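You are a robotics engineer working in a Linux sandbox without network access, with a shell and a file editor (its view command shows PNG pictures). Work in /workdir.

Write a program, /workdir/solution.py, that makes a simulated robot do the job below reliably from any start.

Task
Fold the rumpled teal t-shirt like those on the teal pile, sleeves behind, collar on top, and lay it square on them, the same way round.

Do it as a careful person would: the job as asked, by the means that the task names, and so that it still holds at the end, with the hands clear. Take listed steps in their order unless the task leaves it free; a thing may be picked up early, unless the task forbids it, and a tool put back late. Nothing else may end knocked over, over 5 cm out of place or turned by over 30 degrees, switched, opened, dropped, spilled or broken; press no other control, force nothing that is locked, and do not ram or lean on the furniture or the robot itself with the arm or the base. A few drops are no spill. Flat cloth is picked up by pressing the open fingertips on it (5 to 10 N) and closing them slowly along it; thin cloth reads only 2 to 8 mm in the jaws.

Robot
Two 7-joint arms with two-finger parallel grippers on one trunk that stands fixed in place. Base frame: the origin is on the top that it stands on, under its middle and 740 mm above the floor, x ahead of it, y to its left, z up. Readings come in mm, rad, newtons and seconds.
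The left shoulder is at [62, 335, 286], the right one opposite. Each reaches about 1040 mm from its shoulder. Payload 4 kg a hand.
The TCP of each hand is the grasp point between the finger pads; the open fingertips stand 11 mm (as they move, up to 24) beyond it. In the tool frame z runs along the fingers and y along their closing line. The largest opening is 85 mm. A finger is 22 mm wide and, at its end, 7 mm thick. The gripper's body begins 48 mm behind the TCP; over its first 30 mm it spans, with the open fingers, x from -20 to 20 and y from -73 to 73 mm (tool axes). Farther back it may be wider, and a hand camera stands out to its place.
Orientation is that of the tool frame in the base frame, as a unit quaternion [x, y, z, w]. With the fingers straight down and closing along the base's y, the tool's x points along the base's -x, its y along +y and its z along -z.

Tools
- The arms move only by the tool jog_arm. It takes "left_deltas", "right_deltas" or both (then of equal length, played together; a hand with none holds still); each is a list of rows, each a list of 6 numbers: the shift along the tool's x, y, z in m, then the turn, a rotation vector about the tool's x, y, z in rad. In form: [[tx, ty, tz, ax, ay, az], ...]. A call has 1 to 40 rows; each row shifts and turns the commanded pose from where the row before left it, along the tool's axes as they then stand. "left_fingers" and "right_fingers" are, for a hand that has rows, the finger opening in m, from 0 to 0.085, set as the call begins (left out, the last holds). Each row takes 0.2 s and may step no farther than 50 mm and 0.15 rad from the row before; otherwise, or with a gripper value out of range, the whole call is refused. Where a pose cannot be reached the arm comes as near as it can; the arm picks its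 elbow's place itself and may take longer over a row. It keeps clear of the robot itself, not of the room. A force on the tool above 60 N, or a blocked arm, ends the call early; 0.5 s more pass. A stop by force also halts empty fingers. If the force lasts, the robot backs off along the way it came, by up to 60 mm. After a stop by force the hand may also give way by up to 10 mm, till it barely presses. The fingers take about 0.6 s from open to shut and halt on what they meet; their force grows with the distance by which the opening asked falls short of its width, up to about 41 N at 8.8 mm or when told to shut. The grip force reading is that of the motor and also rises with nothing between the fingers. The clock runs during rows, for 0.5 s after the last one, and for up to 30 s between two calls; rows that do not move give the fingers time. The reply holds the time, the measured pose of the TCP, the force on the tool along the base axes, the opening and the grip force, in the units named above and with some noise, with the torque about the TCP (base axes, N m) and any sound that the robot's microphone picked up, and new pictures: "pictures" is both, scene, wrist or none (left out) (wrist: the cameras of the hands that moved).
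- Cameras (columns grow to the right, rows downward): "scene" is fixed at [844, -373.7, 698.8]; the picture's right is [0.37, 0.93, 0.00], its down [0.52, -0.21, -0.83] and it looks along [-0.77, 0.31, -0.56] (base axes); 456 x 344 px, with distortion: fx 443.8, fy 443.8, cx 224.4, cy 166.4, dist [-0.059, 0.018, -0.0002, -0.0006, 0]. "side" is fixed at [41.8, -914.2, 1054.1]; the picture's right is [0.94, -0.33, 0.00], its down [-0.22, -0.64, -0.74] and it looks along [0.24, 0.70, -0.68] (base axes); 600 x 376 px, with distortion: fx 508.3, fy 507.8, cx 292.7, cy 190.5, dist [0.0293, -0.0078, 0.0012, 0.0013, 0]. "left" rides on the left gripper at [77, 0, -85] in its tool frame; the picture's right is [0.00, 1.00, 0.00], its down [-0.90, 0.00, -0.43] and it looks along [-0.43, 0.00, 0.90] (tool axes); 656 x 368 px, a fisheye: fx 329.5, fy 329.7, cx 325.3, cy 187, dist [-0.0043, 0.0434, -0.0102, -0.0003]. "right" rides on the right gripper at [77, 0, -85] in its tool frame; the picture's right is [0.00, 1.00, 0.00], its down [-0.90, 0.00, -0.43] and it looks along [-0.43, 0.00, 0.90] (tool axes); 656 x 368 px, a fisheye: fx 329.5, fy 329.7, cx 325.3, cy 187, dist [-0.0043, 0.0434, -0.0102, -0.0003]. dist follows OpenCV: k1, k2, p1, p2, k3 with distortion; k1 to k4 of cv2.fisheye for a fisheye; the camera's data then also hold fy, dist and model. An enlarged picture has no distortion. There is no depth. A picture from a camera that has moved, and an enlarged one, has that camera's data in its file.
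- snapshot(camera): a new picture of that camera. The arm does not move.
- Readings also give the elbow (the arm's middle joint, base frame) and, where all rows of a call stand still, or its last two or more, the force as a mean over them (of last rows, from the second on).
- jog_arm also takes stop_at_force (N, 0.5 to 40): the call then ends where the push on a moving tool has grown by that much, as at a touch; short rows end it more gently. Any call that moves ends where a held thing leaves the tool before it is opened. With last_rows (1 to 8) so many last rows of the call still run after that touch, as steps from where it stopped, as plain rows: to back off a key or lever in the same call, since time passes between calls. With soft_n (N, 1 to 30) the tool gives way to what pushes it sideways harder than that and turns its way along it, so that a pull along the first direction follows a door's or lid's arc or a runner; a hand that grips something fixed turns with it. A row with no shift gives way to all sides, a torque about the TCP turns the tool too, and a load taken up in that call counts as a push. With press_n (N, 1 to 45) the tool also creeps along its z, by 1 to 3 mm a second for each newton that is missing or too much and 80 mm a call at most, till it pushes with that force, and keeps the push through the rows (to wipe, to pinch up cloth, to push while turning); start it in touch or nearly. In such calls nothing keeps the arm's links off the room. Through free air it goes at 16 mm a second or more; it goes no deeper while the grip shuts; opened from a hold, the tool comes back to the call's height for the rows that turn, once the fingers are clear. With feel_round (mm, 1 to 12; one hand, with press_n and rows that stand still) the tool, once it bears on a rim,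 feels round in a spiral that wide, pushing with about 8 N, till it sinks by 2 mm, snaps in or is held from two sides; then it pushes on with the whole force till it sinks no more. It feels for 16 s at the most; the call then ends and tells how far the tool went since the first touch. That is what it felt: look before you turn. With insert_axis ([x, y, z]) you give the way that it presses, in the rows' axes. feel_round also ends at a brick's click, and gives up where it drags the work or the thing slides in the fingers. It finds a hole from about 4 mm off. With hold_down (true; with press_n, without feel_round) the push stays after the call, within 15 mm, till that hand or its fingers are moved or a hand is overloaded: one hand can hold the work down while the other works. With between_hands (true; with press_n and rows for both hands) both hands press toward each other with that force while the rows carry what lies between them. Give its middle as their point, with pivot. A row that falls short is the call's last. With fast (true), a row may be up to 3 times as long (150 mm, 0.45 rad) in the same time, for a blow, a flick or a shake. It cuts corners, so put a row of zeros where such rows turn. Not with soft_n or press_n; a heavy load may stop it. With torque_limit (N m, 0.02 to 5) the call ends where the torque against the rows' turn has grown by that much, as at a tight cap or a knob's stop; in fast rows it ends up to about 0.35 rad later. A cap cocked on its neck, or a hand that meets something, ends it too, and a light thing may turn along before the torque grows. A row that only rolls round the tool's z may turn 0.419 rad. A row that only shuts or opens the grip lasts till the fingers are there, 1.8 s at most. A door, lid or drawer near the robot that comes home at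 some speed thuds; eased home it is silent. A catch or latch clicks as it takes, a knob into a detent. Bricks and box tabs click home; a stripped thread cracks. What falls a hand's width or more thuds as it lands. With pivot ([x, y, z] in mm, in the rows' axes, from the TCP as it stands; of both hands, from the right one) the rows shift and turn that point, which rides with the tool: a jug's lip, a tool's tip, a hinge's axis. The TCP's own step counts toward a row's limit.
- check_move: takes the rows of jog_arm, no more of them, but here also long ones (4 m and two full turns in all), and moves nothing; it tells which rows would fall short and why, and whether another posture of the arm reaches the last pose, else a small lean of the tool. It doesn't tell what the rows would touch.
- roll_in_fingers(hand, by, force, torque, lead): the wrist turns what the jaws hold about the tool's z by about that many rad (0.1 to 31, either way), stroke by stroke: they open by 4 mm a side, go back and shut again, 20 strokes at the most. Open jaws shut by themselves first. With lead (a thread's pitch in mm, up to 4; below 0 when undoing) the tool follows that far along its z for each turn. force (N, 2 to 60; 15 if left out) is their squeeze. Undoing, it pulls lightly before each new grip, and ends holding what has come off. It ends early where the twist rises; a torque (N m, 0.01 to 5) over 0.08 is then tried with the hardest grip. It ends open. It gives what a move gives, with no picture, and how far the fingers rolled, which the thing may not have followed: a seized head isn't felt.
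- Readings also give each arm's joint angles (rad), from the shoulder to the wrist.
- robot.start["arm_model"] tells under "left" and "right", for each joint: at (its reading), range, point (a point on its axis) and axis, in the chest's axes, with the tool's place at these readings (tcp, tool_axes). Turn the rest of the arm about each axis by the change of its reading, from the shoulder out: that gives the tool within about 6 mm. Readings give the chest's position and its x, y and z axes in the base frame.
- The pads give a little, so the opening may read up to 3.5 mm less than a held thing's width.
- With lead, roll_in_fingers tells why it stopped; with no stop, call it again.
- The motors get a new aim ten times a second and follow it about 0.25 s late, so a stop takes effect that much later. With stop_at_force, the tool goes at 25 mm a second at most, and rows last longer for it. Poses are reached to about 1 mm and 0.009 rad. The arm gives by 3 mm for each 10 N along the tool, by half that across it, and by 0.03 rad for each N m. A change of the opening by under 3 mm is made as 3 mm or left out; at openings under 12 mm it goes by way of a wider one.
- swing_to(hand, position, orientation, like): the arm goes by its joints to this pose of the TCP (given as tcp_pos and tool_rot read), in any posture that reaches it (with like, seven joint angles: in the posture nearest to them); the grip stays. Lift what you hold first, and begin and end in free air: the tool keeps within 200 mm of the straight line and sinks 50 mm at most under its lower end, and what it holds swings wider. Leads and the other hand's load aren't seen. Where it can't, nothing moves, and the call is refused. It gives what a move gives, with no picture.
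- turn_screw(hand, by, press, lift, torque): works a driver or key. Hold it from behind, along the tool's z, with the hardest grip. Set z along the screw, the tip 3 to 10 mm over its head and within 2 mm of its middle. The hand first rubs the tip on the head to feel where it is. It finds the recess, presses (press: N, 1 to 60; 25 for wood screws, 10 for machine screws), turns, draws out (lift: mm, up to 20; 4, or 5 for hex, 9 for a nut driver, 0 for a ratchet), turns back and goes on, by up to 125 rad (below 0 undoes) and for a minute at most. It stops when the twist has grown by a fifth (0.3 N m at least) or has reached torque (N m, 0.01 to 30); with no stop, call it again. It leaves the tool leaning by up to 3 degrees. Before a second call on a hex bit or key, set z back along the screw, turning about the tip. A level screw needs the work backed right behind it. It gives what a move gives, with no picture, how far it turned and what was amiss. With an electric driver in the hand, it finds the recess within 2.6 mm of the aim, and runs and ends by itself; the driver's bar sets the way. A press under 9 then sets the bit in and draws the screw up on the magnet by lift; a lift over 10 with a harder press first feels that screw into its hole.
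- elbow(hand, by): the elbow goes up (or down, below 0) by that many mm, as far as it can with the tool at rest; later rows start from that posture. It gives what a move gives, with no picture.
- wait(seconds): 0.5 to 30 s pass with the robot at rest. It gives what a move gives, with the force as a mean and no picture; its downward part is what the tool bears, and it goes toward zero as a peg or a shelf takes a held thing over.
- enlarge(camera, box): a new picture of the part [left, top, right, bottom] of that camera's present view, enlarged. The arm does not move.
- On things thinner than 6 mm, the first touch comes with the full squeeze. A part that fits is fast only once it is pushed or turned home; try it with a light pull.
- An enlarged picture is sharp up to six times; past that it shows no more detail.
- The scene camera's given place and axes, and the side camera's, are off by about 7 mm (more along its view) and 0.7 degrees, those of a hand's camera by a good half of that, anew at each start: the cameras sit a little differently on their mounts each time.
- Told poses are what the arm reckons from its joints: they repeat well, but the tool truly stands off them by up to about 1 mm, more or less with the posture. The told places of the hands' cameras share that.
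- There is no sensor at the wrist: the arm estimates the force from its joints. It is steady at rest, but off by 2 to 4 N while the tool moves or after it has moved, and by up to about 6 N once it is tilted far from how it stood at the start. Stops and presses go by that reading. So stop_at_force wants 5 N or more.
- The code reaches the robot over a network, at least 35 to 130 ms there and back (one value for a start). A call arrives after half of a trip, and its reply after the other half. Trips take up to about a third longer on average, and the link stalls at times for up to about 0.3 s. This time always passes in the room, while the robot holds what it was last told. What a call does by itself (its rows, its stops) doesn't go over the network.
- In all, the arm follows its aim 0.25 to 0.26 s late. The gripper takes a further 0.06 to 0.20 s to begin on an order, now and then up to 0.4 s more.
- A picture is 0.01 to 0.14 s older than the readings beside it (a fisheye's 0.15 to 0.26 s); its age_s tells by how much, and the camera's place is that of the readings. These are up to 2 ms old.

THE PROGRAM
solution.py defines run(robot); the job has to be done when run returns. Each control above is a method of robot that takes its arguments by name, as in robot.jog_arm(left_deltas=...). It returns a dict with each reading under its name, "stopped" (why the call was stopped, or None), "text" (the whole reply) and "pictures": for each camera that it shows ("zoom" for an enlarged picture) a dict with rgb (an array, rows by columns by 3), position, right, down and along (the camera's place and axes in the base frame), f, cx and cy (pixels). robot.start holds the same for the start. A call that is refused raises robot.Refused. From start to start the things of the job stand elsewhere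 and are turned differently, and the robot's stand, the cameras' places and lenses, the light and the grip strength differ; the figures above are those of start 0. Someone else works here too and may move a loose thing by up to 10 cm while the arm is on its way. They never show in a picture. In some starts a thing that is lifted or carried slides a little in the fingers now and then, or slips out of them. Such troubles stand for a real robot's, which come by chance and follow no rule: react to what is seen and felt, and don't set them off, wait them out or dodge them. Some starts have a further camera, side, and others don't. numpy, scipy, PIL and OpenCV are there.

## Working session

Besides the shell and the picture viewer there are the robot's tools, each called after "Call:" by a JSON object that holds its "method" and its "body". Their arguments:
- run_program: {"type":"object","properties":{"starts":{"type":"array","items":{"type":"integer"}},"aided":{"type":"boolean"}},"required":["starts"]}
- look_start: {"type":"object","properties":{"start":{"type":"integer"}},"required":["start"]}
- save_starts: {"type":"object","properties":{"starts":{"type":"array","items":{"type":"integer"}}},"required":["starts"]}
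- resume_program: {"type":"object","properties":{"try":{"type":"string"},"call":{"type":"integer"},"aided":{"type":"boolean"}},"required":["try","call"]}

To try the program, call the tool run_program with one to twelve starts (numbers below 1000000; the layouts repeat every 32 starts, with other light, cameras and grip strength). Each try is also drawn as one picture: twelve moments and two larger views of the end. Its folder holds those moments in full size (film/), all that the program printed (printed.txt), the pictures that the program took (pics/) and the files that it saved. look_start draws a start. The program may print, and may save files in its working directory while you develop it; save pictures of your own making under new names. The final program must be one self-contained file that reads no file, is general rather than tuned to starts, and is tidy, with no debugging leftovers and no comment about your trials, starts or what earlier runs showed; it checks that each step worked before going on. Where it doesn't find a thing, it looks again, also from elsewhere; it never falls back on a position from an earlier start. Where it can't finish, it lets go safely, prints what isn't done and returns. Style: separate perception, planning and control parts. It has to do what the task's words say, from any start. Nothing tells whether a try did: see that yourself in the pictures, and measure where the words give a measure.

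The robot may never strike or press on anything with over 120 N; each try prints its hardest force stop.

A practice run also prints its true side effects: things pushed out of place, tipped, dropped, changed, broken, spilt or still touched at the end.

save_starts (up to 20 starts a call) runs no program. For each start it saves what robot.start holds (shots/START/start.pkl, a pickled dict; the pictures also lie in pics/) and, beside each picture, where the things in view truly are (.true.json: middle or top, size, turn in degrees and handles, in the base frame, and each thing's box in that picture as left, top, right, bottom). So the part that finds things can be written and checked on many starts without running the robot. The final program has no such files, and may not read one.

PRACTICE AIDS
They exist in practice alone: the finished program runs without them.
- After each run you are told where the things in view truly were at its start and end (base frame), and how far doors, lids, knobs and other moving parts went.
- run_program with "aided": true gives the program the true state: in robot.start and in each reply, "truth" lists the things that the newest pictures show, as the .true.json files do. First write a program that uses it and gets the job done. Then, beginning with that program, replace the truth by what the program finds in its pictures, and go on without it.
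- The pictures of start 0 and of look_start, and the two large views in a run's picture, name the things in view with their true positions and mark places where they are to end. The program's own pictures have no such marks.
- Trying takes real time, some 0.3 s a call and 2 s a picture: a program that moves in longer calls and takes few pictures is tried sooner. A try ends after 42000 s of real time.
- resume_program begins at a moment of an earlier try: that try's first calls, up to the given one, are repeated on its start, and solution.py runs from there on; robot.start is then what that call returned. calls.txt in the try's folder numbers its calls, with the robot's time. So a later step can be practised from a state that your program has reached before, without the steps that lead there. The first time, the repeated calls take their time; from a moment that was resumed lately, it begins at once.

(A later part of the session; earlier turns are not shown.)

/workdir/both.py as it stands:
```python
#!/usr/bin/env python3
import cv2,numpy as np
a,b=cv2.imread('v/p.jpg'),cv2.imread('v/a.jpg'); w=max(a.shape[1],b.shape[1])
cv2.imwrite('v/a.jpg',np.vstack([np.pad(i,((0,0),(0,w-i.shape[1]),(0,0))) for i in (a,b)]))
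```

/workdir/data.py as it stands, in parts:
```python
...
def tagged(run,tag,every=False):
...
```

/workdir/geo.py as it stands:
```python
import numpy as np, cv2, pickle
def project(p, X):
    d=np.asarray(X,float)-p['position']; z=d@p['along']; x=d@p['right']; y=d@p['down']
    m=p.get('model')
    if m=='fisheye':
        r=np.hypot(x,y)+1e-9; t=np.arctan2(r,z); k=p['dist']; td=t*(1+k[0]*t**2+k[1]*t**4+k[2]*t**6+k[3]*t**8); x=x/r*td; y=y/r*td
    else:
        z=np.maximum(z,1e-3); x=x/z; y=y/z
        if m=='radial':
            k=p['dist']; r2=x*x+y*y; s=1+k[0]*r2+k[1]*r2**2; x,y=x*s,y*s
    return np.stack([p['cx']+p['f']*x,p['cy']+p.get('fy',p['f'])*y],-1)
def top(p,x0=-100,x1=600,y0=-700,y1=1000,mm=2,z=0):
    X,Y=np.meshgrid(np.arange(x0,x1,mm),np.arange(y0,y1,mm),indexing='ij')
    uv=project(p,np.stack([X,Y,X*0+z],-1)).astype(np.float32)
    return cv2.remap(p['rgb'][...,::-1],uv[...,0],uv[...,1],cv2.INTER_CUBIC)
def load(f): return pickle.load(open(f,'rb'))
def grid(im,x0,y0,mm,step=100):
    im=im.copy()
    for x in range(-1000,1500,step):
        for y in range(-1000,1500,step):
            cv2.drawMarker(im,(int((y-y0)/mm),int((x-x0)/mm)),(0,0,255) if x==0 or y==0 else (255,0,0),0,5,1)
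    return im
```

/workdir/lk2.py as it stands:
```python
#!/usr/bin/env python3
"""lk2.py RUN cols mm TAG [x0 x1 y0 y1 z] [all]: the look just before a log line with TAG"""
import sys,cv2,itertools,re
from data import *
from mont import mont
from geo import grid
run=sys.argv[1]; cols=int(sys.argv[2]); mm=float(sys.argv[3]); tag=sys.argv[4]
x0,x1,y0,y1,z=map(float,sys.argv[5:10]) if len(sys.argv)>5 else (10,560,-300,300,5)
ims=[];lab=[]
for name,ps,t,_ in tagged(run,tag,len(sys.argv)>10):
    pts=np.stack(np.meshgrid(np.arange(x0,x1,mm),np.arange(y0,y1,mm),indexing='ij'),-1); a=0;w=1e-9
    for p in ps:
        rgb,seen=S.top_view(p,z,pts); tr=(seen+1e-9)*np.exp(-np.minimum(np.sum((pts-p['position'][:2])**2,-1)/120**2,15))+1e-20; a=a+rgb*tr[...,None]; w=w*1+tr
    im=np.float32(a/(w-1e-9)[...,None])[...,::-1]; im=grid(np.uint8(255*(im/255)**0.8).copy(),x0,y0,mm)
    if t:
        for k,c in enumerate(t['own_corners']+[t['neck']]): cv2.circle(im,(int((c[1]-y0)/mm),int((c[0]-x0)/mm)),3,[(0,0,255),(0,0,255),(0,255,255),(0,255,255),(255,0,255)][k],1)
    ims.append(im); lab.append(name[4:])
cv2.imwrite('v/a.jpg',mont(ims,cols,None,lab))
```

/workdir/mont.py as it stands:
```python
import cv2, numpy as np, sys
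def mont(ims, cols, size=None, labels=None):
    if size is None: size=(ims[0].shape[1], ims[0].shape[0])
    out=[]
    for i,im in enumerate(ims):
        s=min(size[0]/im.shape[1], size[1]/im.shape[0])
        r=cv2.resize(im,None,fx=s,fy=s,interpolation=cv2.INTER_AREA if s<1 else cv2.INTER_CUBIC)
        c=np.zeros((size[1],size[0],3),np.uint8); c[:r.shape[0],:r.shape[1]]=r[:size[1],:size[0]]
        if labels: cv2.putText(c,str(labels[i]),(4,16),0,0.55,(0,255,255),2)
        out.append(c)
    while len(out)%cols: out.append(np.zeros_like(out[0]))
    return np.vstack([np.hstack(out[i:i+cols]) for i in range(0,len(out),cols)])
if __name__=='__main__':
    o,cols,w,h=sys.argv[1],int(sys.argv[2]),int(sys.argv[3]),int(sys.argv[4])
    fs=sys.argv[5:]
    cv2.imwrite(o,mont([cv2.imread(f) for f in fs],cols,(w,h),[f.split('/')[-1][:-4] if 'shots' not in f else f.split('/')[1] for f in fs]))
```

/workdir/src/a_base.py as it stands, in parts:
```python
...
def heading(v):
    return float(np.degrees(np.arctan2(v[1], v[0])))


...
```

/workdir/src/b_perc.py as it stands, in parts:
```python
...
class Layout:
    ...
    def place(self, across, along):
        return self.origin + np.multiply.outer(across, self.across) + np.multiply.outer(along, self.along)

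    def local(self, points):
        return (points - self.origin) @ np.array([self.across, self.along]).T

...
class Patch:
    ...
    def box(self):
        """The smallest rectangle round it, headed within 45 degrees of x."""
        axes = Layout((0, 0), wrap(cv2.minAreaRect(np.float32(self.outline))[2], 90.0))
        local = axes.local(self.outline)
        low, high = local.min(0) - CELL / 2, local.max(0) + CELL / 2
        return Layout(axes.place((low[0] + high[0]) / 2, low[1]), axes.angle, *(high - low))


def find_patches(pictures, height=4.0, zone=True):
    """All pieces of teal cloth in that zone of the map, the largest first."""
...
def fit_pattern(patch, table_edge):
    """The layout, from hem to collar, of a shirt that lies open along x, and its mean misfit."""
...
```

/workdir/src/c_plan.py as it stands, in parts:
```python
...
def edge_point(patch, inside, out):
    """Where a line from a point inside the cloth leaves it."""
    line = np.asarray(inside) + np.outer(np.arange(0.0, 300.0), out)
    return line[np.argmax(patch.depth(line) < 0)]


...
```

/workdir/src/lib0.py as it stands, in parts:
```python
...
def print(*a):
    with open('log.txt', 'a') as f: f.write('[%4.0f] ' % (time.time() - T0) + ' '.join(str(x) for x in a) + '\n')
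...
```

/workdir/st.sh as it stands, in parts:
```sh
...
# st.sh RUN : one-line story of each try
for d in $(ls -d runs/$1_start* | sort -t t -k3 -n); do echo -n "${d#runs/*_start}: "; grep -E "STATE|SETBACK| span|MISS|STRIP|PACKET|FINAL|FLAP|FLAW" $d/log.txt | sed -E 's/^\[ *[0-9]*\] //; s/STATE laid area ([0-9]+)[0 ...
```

View /workdir/v/p.jpg

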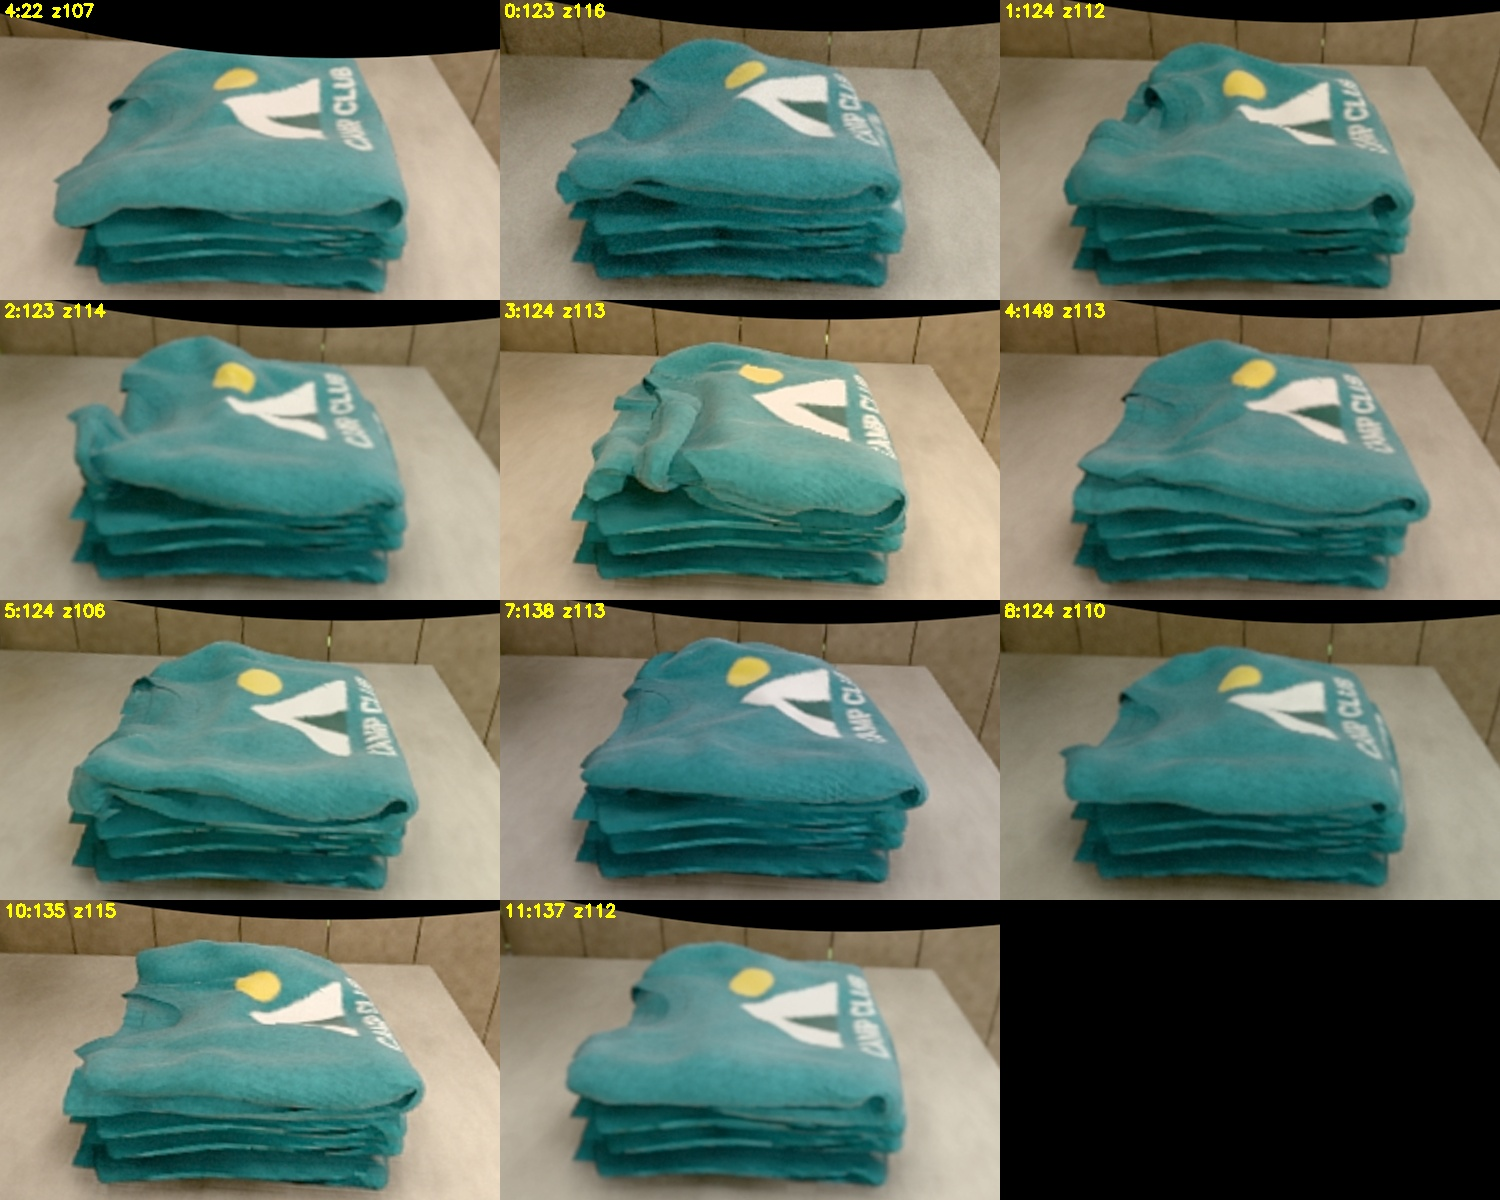

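```bash
cd /workdir && cat > sz.py <<'E'
#!/usr/bin/env python3
"""sz.py RUN TAG..: true quadrilateral"""
import sys,itertools
from data import *
def d(t,T,tag):
    if not t: return '-'
    c=np.array(t['corners'])[:,:2]; c=c[np.argsort(c[:,0])]; n,f=c[:2][np.argsort(c[:2,1])],c[2:][np.argsort(c[2:,1])]
    o=np.zeros(2)
    if c[:,1].mean()>300: o=np.array(next(u['centre'] for u in T if 'folded' in u['name'])[:2])
    a=lambda e:S.heading(e[1]-e[0])-90
    return f"near x{n[:,0].mean()-o[0]:.0f} y{n[:,1].mean()-o[1]:+.0f} w{np.linalg.norm(n[1]-n[0]):.0f} {a(n):+.1f}° | far x{f[:,0].mean()-o[0]:.0f} y{f[:,1].mean()-o[1]:+.0f} w{np.linalg.norm(f[1]-f[0]):.0f} {a(f):+.1f}° | axis {S.heading(f.mean(0)-n.mean(0)):+.1f}° z{t['top_z']:.0f} c{(np.array(t['centre'])-[*o,0]).astype(int).tolist()} neck{(np.array(t['neck'])-[*o,0]).astype(int).tolist()} hem x{np.mean([p[0] for p in t['own_corners'][:2]])-o[0]:.0f}".replace(', ',',')
for tag in sys.argv[2:]:
    print(tag)
    for n,ps,t,T in tagged(sys.argv[1],tag): print(n[4:],d(t,T,tag))
E
./sz.py 021 STRIP PACKET FINAL; ./lk2.py 021 6 1.15 STRIP 30 560 -140 140 5
```

```text
STRIP
0:85 near x58 y-8 w194 -0.3° | far x510 y-16 w195 -5.9° | axis -1.0° z38 c[315,-10,6] neck[500,-5,-42] hem x64
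1:86 near x70 y-9 w204 -0.8° | far x512 y-12 w195 -5.3° | axis -0.4° z32 c[325,-8,5] neck[497,-11,-56] hem x74
2:86 near x68 y+4 w203 -2.0° | far x514 y-8 w182 -4.7° | axis -1.4° z44 c[321,-5,6] neck[498,-15,-50] hem x71
3:86 near x66 y-10 w209 +3.8° | far x508 y+4 w195 -7.4° | axis +1.9° z39 c[318,0,6] neck[501,14,-46] hem x70
4:85 near x60 y-8 w199 +2.9° | far x512 y+14 w186 -3.4° | axis +2.7° z44 c[316,6,6] neck[498,21,-45] hem x64
5:85 near x69 y-6 w207 +2.8° | far x516 y+26 w195 -1.5° | axis +4.1° z38 c[324,12,5] neck[491,39,-54] hem x74
6:86 near x64 y+3 w196 -2.6° | far x516 y-18 w188 -5.2° | axis -2.6° z31 c[317,-8,6] neck[498,-19,-49] hem x72
7:86 near x70 y-0 w197 -1.2° | far x506 y-12 w196 +0.9° | axis -1.5° z42 c[325,-9,6] neck[496,-3,-55] hem x76
8:86 near x60 y+3 w202 -1.4° | far x509 y-18 w184 -8.7° | axis -2.7° z33 c[314,-6,6] neck[502,-16,-43] hem x66
9:139 near x53 y-6 w203 +0.0° | far x512 y-6 w189 -3.0° | axis +0.0° z35 c[308,-5,6] neck[499,-4,-36] hem x54
10:85 near x51 y+0 w200 +2.9° | far x510 y+17 w184 -2.2° | axis +2.1° z37 c[308,11,7] neck[497,23,-37] hem x58
11:86 near x66 y+0 w209 -2.5° | far x507 y-24 w191 -3.0° | axis -3.1° z34 c[320,-12,6] neck[501,-19,-48] hem x69
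PACKET
0:105 near x222 y-14 w195 -0.3° | far x452 y-10 w204 -0.8° | axis +0.9° z42 c[348,-12,15] neck[252,3,8] hem x230
1:106 near x230 y-0 w211 -0.8° | far x449 y-4 w211 -2.7° | axis -1.0° z46 c[349,-1,15] neck[269,10,6] hem x235
2:105 near x232 y-6 w206 -0.8° | far x451 y-8 w209 +0.0° | axis -0.4° z53 c[348,-7,15] neck[239,0,6] hem x236
3:106 near x218 y-2 w211 +4.6° | far x448 y+12 w211 +3.3° | axis +3.6° z52 c[350,5,15] neck[272,13,11] hem x224
4:105 near x229 y-13 w211 +4.9° | far x452 y+6 w214 +2.4° | axis +4.9° z40 c[349,3,15] neck[227,9,8] hem x236
5:106 near x222 y-6 w214 +5.6° | far x452 y+18 w213 +3.0° | axis +6.0° z40 c[351,11,14] neck[264,11,22] hem x232
6:105 near x220 y-8 w203 -3.1° | far x451 y-16 w211 -2.2° | axis -2.2° z39 c[349,-13,15] neck[259,-4,5] hem x230
7:107 near x230 y-4 w203 -0.8° | far x452 y-12 w215 -1.1° | axis -2.1° z42 c[347,-8,15] neck[227,0,11] hem x238
8:106 near x228 y+4 w207 -2.8° | far x455 y-12 w201 -2.3° | axis -3.8° z49 c[349,-6,14] neck[239,0,6] hem x235
9:159 near x224 y-7 w206 +0.0° | far x450 y-2 w209 +0.8° | axis +1.4° z42 c[351,-3,15] neck[244,4,8] hem x226
10:105 near x224 y+5 w204 +3.1° | far x450 y+21 w209 +5.2° | axis +4.1° z44 c[351,16,15] neck[240,20,7] hem x233
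11:105 near x226 y-3 w212 -2.7° | far x452 y-15 w213 -4.0° | axis -3.0° z45 c[350,-9,14] neck[236,-2,6] hem x228
FINAL
0:127 near x-114 y-2 w187 +1.5° | far x90 y+18 w212 +4.6° | axis +5.6° z116 c[-4,7,79] neck[-106,12,77] hem x-116
1:128 near x-110 y+4 w205 +1.1° | far x96 y+4 w215 +2.7° | axis +0.0° z112 c[-2,3,78] neck[-76,8,68] hem x-112
2:127 near x-110 y+5 w183 +4.7° | far x90 y+12 w220 +2.3° | axis +2.0° z114 c[-4,8,79] neck[-117,6,65] hem x-112
3:128 near x-109 y+10 w189 +3.6° | far x96 y+6 w224 +1.3° | axis -1.0° z113 c[5,6,79] neck[-80,16,70] hem x-117
4:153 near x-104 y-5 w204 +3.1° | far x104 y+12 w217 +5.0° | axis +4.7° z113 c[6,5,79] neck[-109,13,70] hem x-104
7:142 near x-102 y+11 w200 -0.9° | far x100 y+22 w218 +8.7° | axis +3.0° z113 c[3,13,79] neck[-113,13,64] hem x-98
8:128 near x-108 y-1 w212 +3.5° | far x94 y+9 w210 +1.9° | axis +2.8° z110 c[-2,4,79] neck[-115,-4,67] hem x-112
10:139 near x-108 y-6 w197 -0.3° | far x100 y+17 w204 +8.2° | axis +6.2° z115 c[3,7,79] neck[-105,5,70] hem x-111
11:141 near x-98 y+0 w204 -3.4° | far x97 y+4 w216 +0.0° | axis +1.2° z112 c[1,3,79] neck[-106,4,64] hem x-109
```

View /workdir/v/a.jpg

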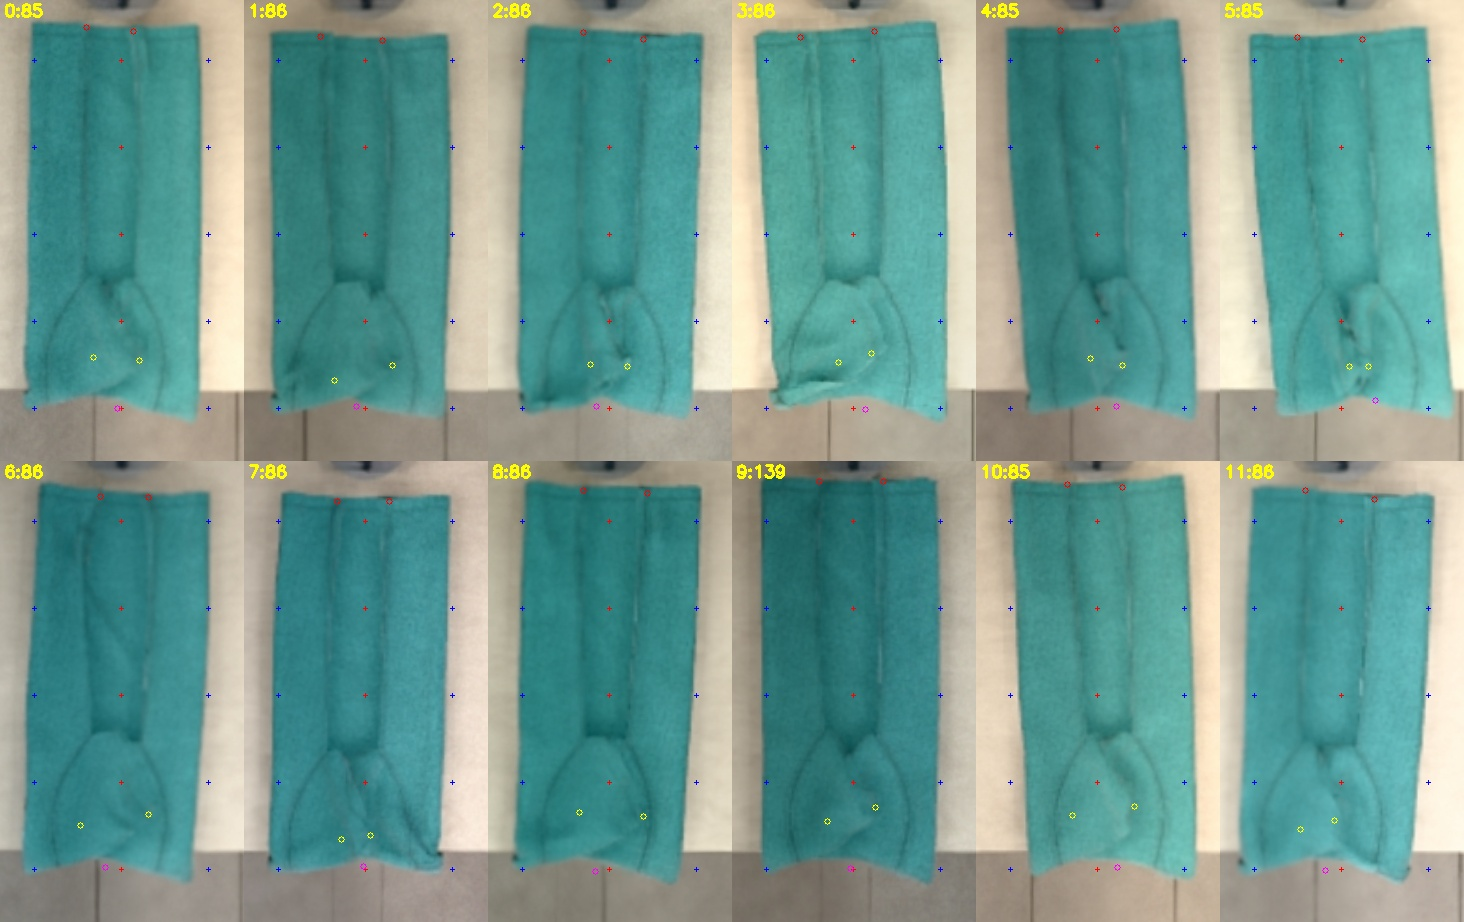

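```bash
cd /workdir && python3 - <<'E'
from data import *
np.set_printoptions(precision=0,suppress=True)
A=tagged('021','STATE laid'); B=tagged('021','FLAP right'); C=tagged('021','STRIP'); D=tagged('021','PACKET')
for a,b,c,d in zip(A,B,C,D):
    z=S.MAP_Y<370
    p=S.find_patches(a[1],4,z)[0]; lay,_=S.fit_pattern(p,480); oc=np.array(a[2]['own_corners']+[a[2]['neck']])[:,:2]
    ob=np.array(b[2]['own_corners']+[b[2]['neck']])[:,:2]; o3=np.array(c[2]['own_corners']+[c[2]['neck']])[:,:2]
    s=S.find_patches(c[1],4,z)[0]
    e=[[lay.local(S.edge_point(s,lay.place(0,al),w*lay.across))[0] for w in (-1,1)] for al in (20,200,380)]
    pk=S.find_patches(d[1],16,z)[0]
    print(a[0][4:],'laid',lay.local(oc)[:,0],'after L',lay.local(ob)[:,0],'after R',lay.local(o3)[:,0],'edges',np.array(e).ravel(),'pk',pk.box().centre-np.array(d[2]['corners'])[:,:2].mean(0), pk.centre-np.array(d[2]['corners'])[:,:2].mean(0))
E
for k in 0 1 2 3 4 5 6 7 8 9 10 11; do grep -h "pile (" runs/021_start$k/log.txt | sed 's/.* c \[/[/' | tr '\n' ' '; echo; done; python3 - <<'E'
import sys; sys.path.insert(0,'/workdir')
import os; os.chdir('/workdir')
from data import *
for n,ps,t,T in tagged('021','FINAL'): print(n,[(u['centre'],u['yaw']) for u in T if 'folded' in u['name']])
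E
```

```text
0:57 laid [-176.  174.  202. -201.    1.] after L [-167.   24.  -15. -192.   11.] after R [-41.  13. -23.  30.   7.] edges [-106.   89. -105.   97. -103.  100.] pk [ 4. -0.] [ 2. -2.]
1:57 laid [-180.  178.  199. -257.    2.] after L [-170.   27.  -23. -253.    6.] after R [-56.  16. -27.  39.  -1.] edges [-112.   93. -105.  100. -101.  100.] pk [3. 2.] [5. 1.]
2:57 laid [-177.  169.  192. -178.  -10.] after L [-171.   42.  -13. -176.   -6.] after R [-41.  29.  -9.  33.   1.] edges [-107.   96. -104.  104.  -94.  109.] pk [ 1. -3.] [ 3. -1.]
3:58 laid [-169.  172.  190. -222.    2.] after L [-166.   39.  -24. -215.   10.] after R [-59.  26. -30.   8.  -0.] edges [-112.   99. -109.  102. -104.   93.] pk [ 3. -2.] [-3. -0.]
4:57 laid [-177.  169.  201. -177.    4.] after L [-170.   30.  -15. -168.   13.] after R [-44.  20. -18.  19.  10.] edges [-107.   94. -103.  100.  -96.  102.] pk [-3.  3.] [-0.  3.]
5:57 laid [-180.  173.  197. -178.    6.] after L [-167.   33.  -11. -170.   12.] after R [-54.  21.   5.  27.  35.] edges [-111.   96. -101.  106.  -86.  119.] pk [3. 4.] [0. 1.]
6:57 laid [-171.  172.  192. -251.   -1.] after L [-169.   32.  -23. -250.    4.] after R [-32.  23. -34.  43.  -3.] edges [-105.   94. -105.  101. -100.   97.] pk [ 3. -1.] [-1. -1.]
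7:58 laid [-179.  177.  194. -196.   -2.] after L [-169.   36.  -30. -186.   10.] after R [-37.  23. -12.  20.  14.] edges [-101.   94. -104.   97.  -97.  101.] pk [-4. -1.] [ 0. -2.]
8:58 laid [-173.  170.  197. -262.   -3.] after L [-169.   46.  -19. -258.    6.] after R [-37.  36. -27.  48.  -5.] edges [-106.   98. -105.   98. -101.   94.] pk [ 1. -2.] [ 0. -2.]
9:111 laid [-171.  160.  200. -205.   -0.] after L [-166.   47.  -21. -201.    5.] after R [-39.  34. -28.  26.  -2.] edges [-107.   98. -107.  100. -106.   97.] pk [ 4. -1.] [2. 0.]
10:57 laid [-177.  165.  199. -201.    6.] after L [-168.   32.  -38. -196.   12.] after R [-39.  24. -48.  23.   1.] edges [-104.   95. -104.   96. -103.   92.] pk [ 7. -2.] [ 3. -2.]
11:57 laid [-179.  175.  199. -202.   -4.] after L [-169.   39.  -26. -195.    6.] after R [-51.  29. -29.   9.   2.] edges [-112.   96. -107.  102. -102.   99.] pk [4. 1.] [3. 1.]
[243. 618.] ang 0.0 w 206 len 227> [243. 620.] ang 1.0 w 207 len 226> 
[245. 522.] ang -0.1 w 210 len 227> [244. 520.] ang 0.7 w 208 len 227> 
[245. 717.] ang -0.0 w 208 len 228> [245. 719.] ang -0.1 w 208 len 228> 
[243. 618.] ang 0.0 w 206 len 227> [244. 620.] ang 0.7 w 208 len 228> 
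[244. 620.] ang 0.9 w 208 len 228> [244. 620.] ang 0.8 w 208 len 228> 
[245. 619.] ang -0.1 w 208 len 228> [245. 620.] ang 0.0 w 206 len 228> 
[244. 618.] ang -0.0 w 206 len 226> [244. 618.] ang 0.0 w 206 len 226> 
[245. 717.] ang -0.2 w 208 len 228> [246. 720.] ang 1.0 w 208 len 228> 
[245. 667.] ang 0.0 w 208 len 229> [245. 668.] ang 0.0 w 210 len 228> 
[244. 717.] ang 0.0 w 208 len 228> [245. 718.] ang 0.5 w 210 len 229> 
[245. 521.] ang 0.0 w 208 len 226> [245. 519.] ang 0.9 w 207 len 226> 
[246. 618.] ang 0.9 w 207 len 228> [246. 618.] ang 0.0 w 206 len 226> 
021/0:127 [([244.0, 617.0, 52.0], 90.0), ([239.0, 622.0, 31.0], 91.0)]
021/1:128 [([245.0, 517.0, 52.0], 90.0), ([240.0, 523.0, 31.0], 91.0)]
021/2:127 [([245.0, 717.0, 52.0], 90.0)]
021/3:128 [([245.0, 617.0, 52.0], 90.0), ([240.0, 623.0, 31.0], 91.0)]
021/4:153 [([245.0, 618.0, 52.0], 90.0), ([240.0, 623.0, 31.0], 91.0)]
021/7:142 [([245.0, 717.0, 52.0], 90.0), ([240.0, 723.0, 31.0], 91.0)]
021/8:128 [([245.0, 667.0, 52.0], 90.0), ([240.0, 673.0, 31.0], 91.0)]
021/10:139 [([245.0, 518.0, 52.0], 90.0), ([240.0, 524.0, 31.0], 91.0)]
021/11:141 [([245.0, 617.0, 52.0], 90.0), ([240.0, 623.0, 31.0], 91.0)]
```

```bash
cd /workdir && ./lk.py 021 6 2.6 '2' 10 530 -330 330 5; cp v/a.jpg v/p.jpg; ./lk.py 021_start9 6 2.6 '0,1,3,4,5,6' 10 530 -330 330 5; ./both.py
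```

```text
(no output)
```

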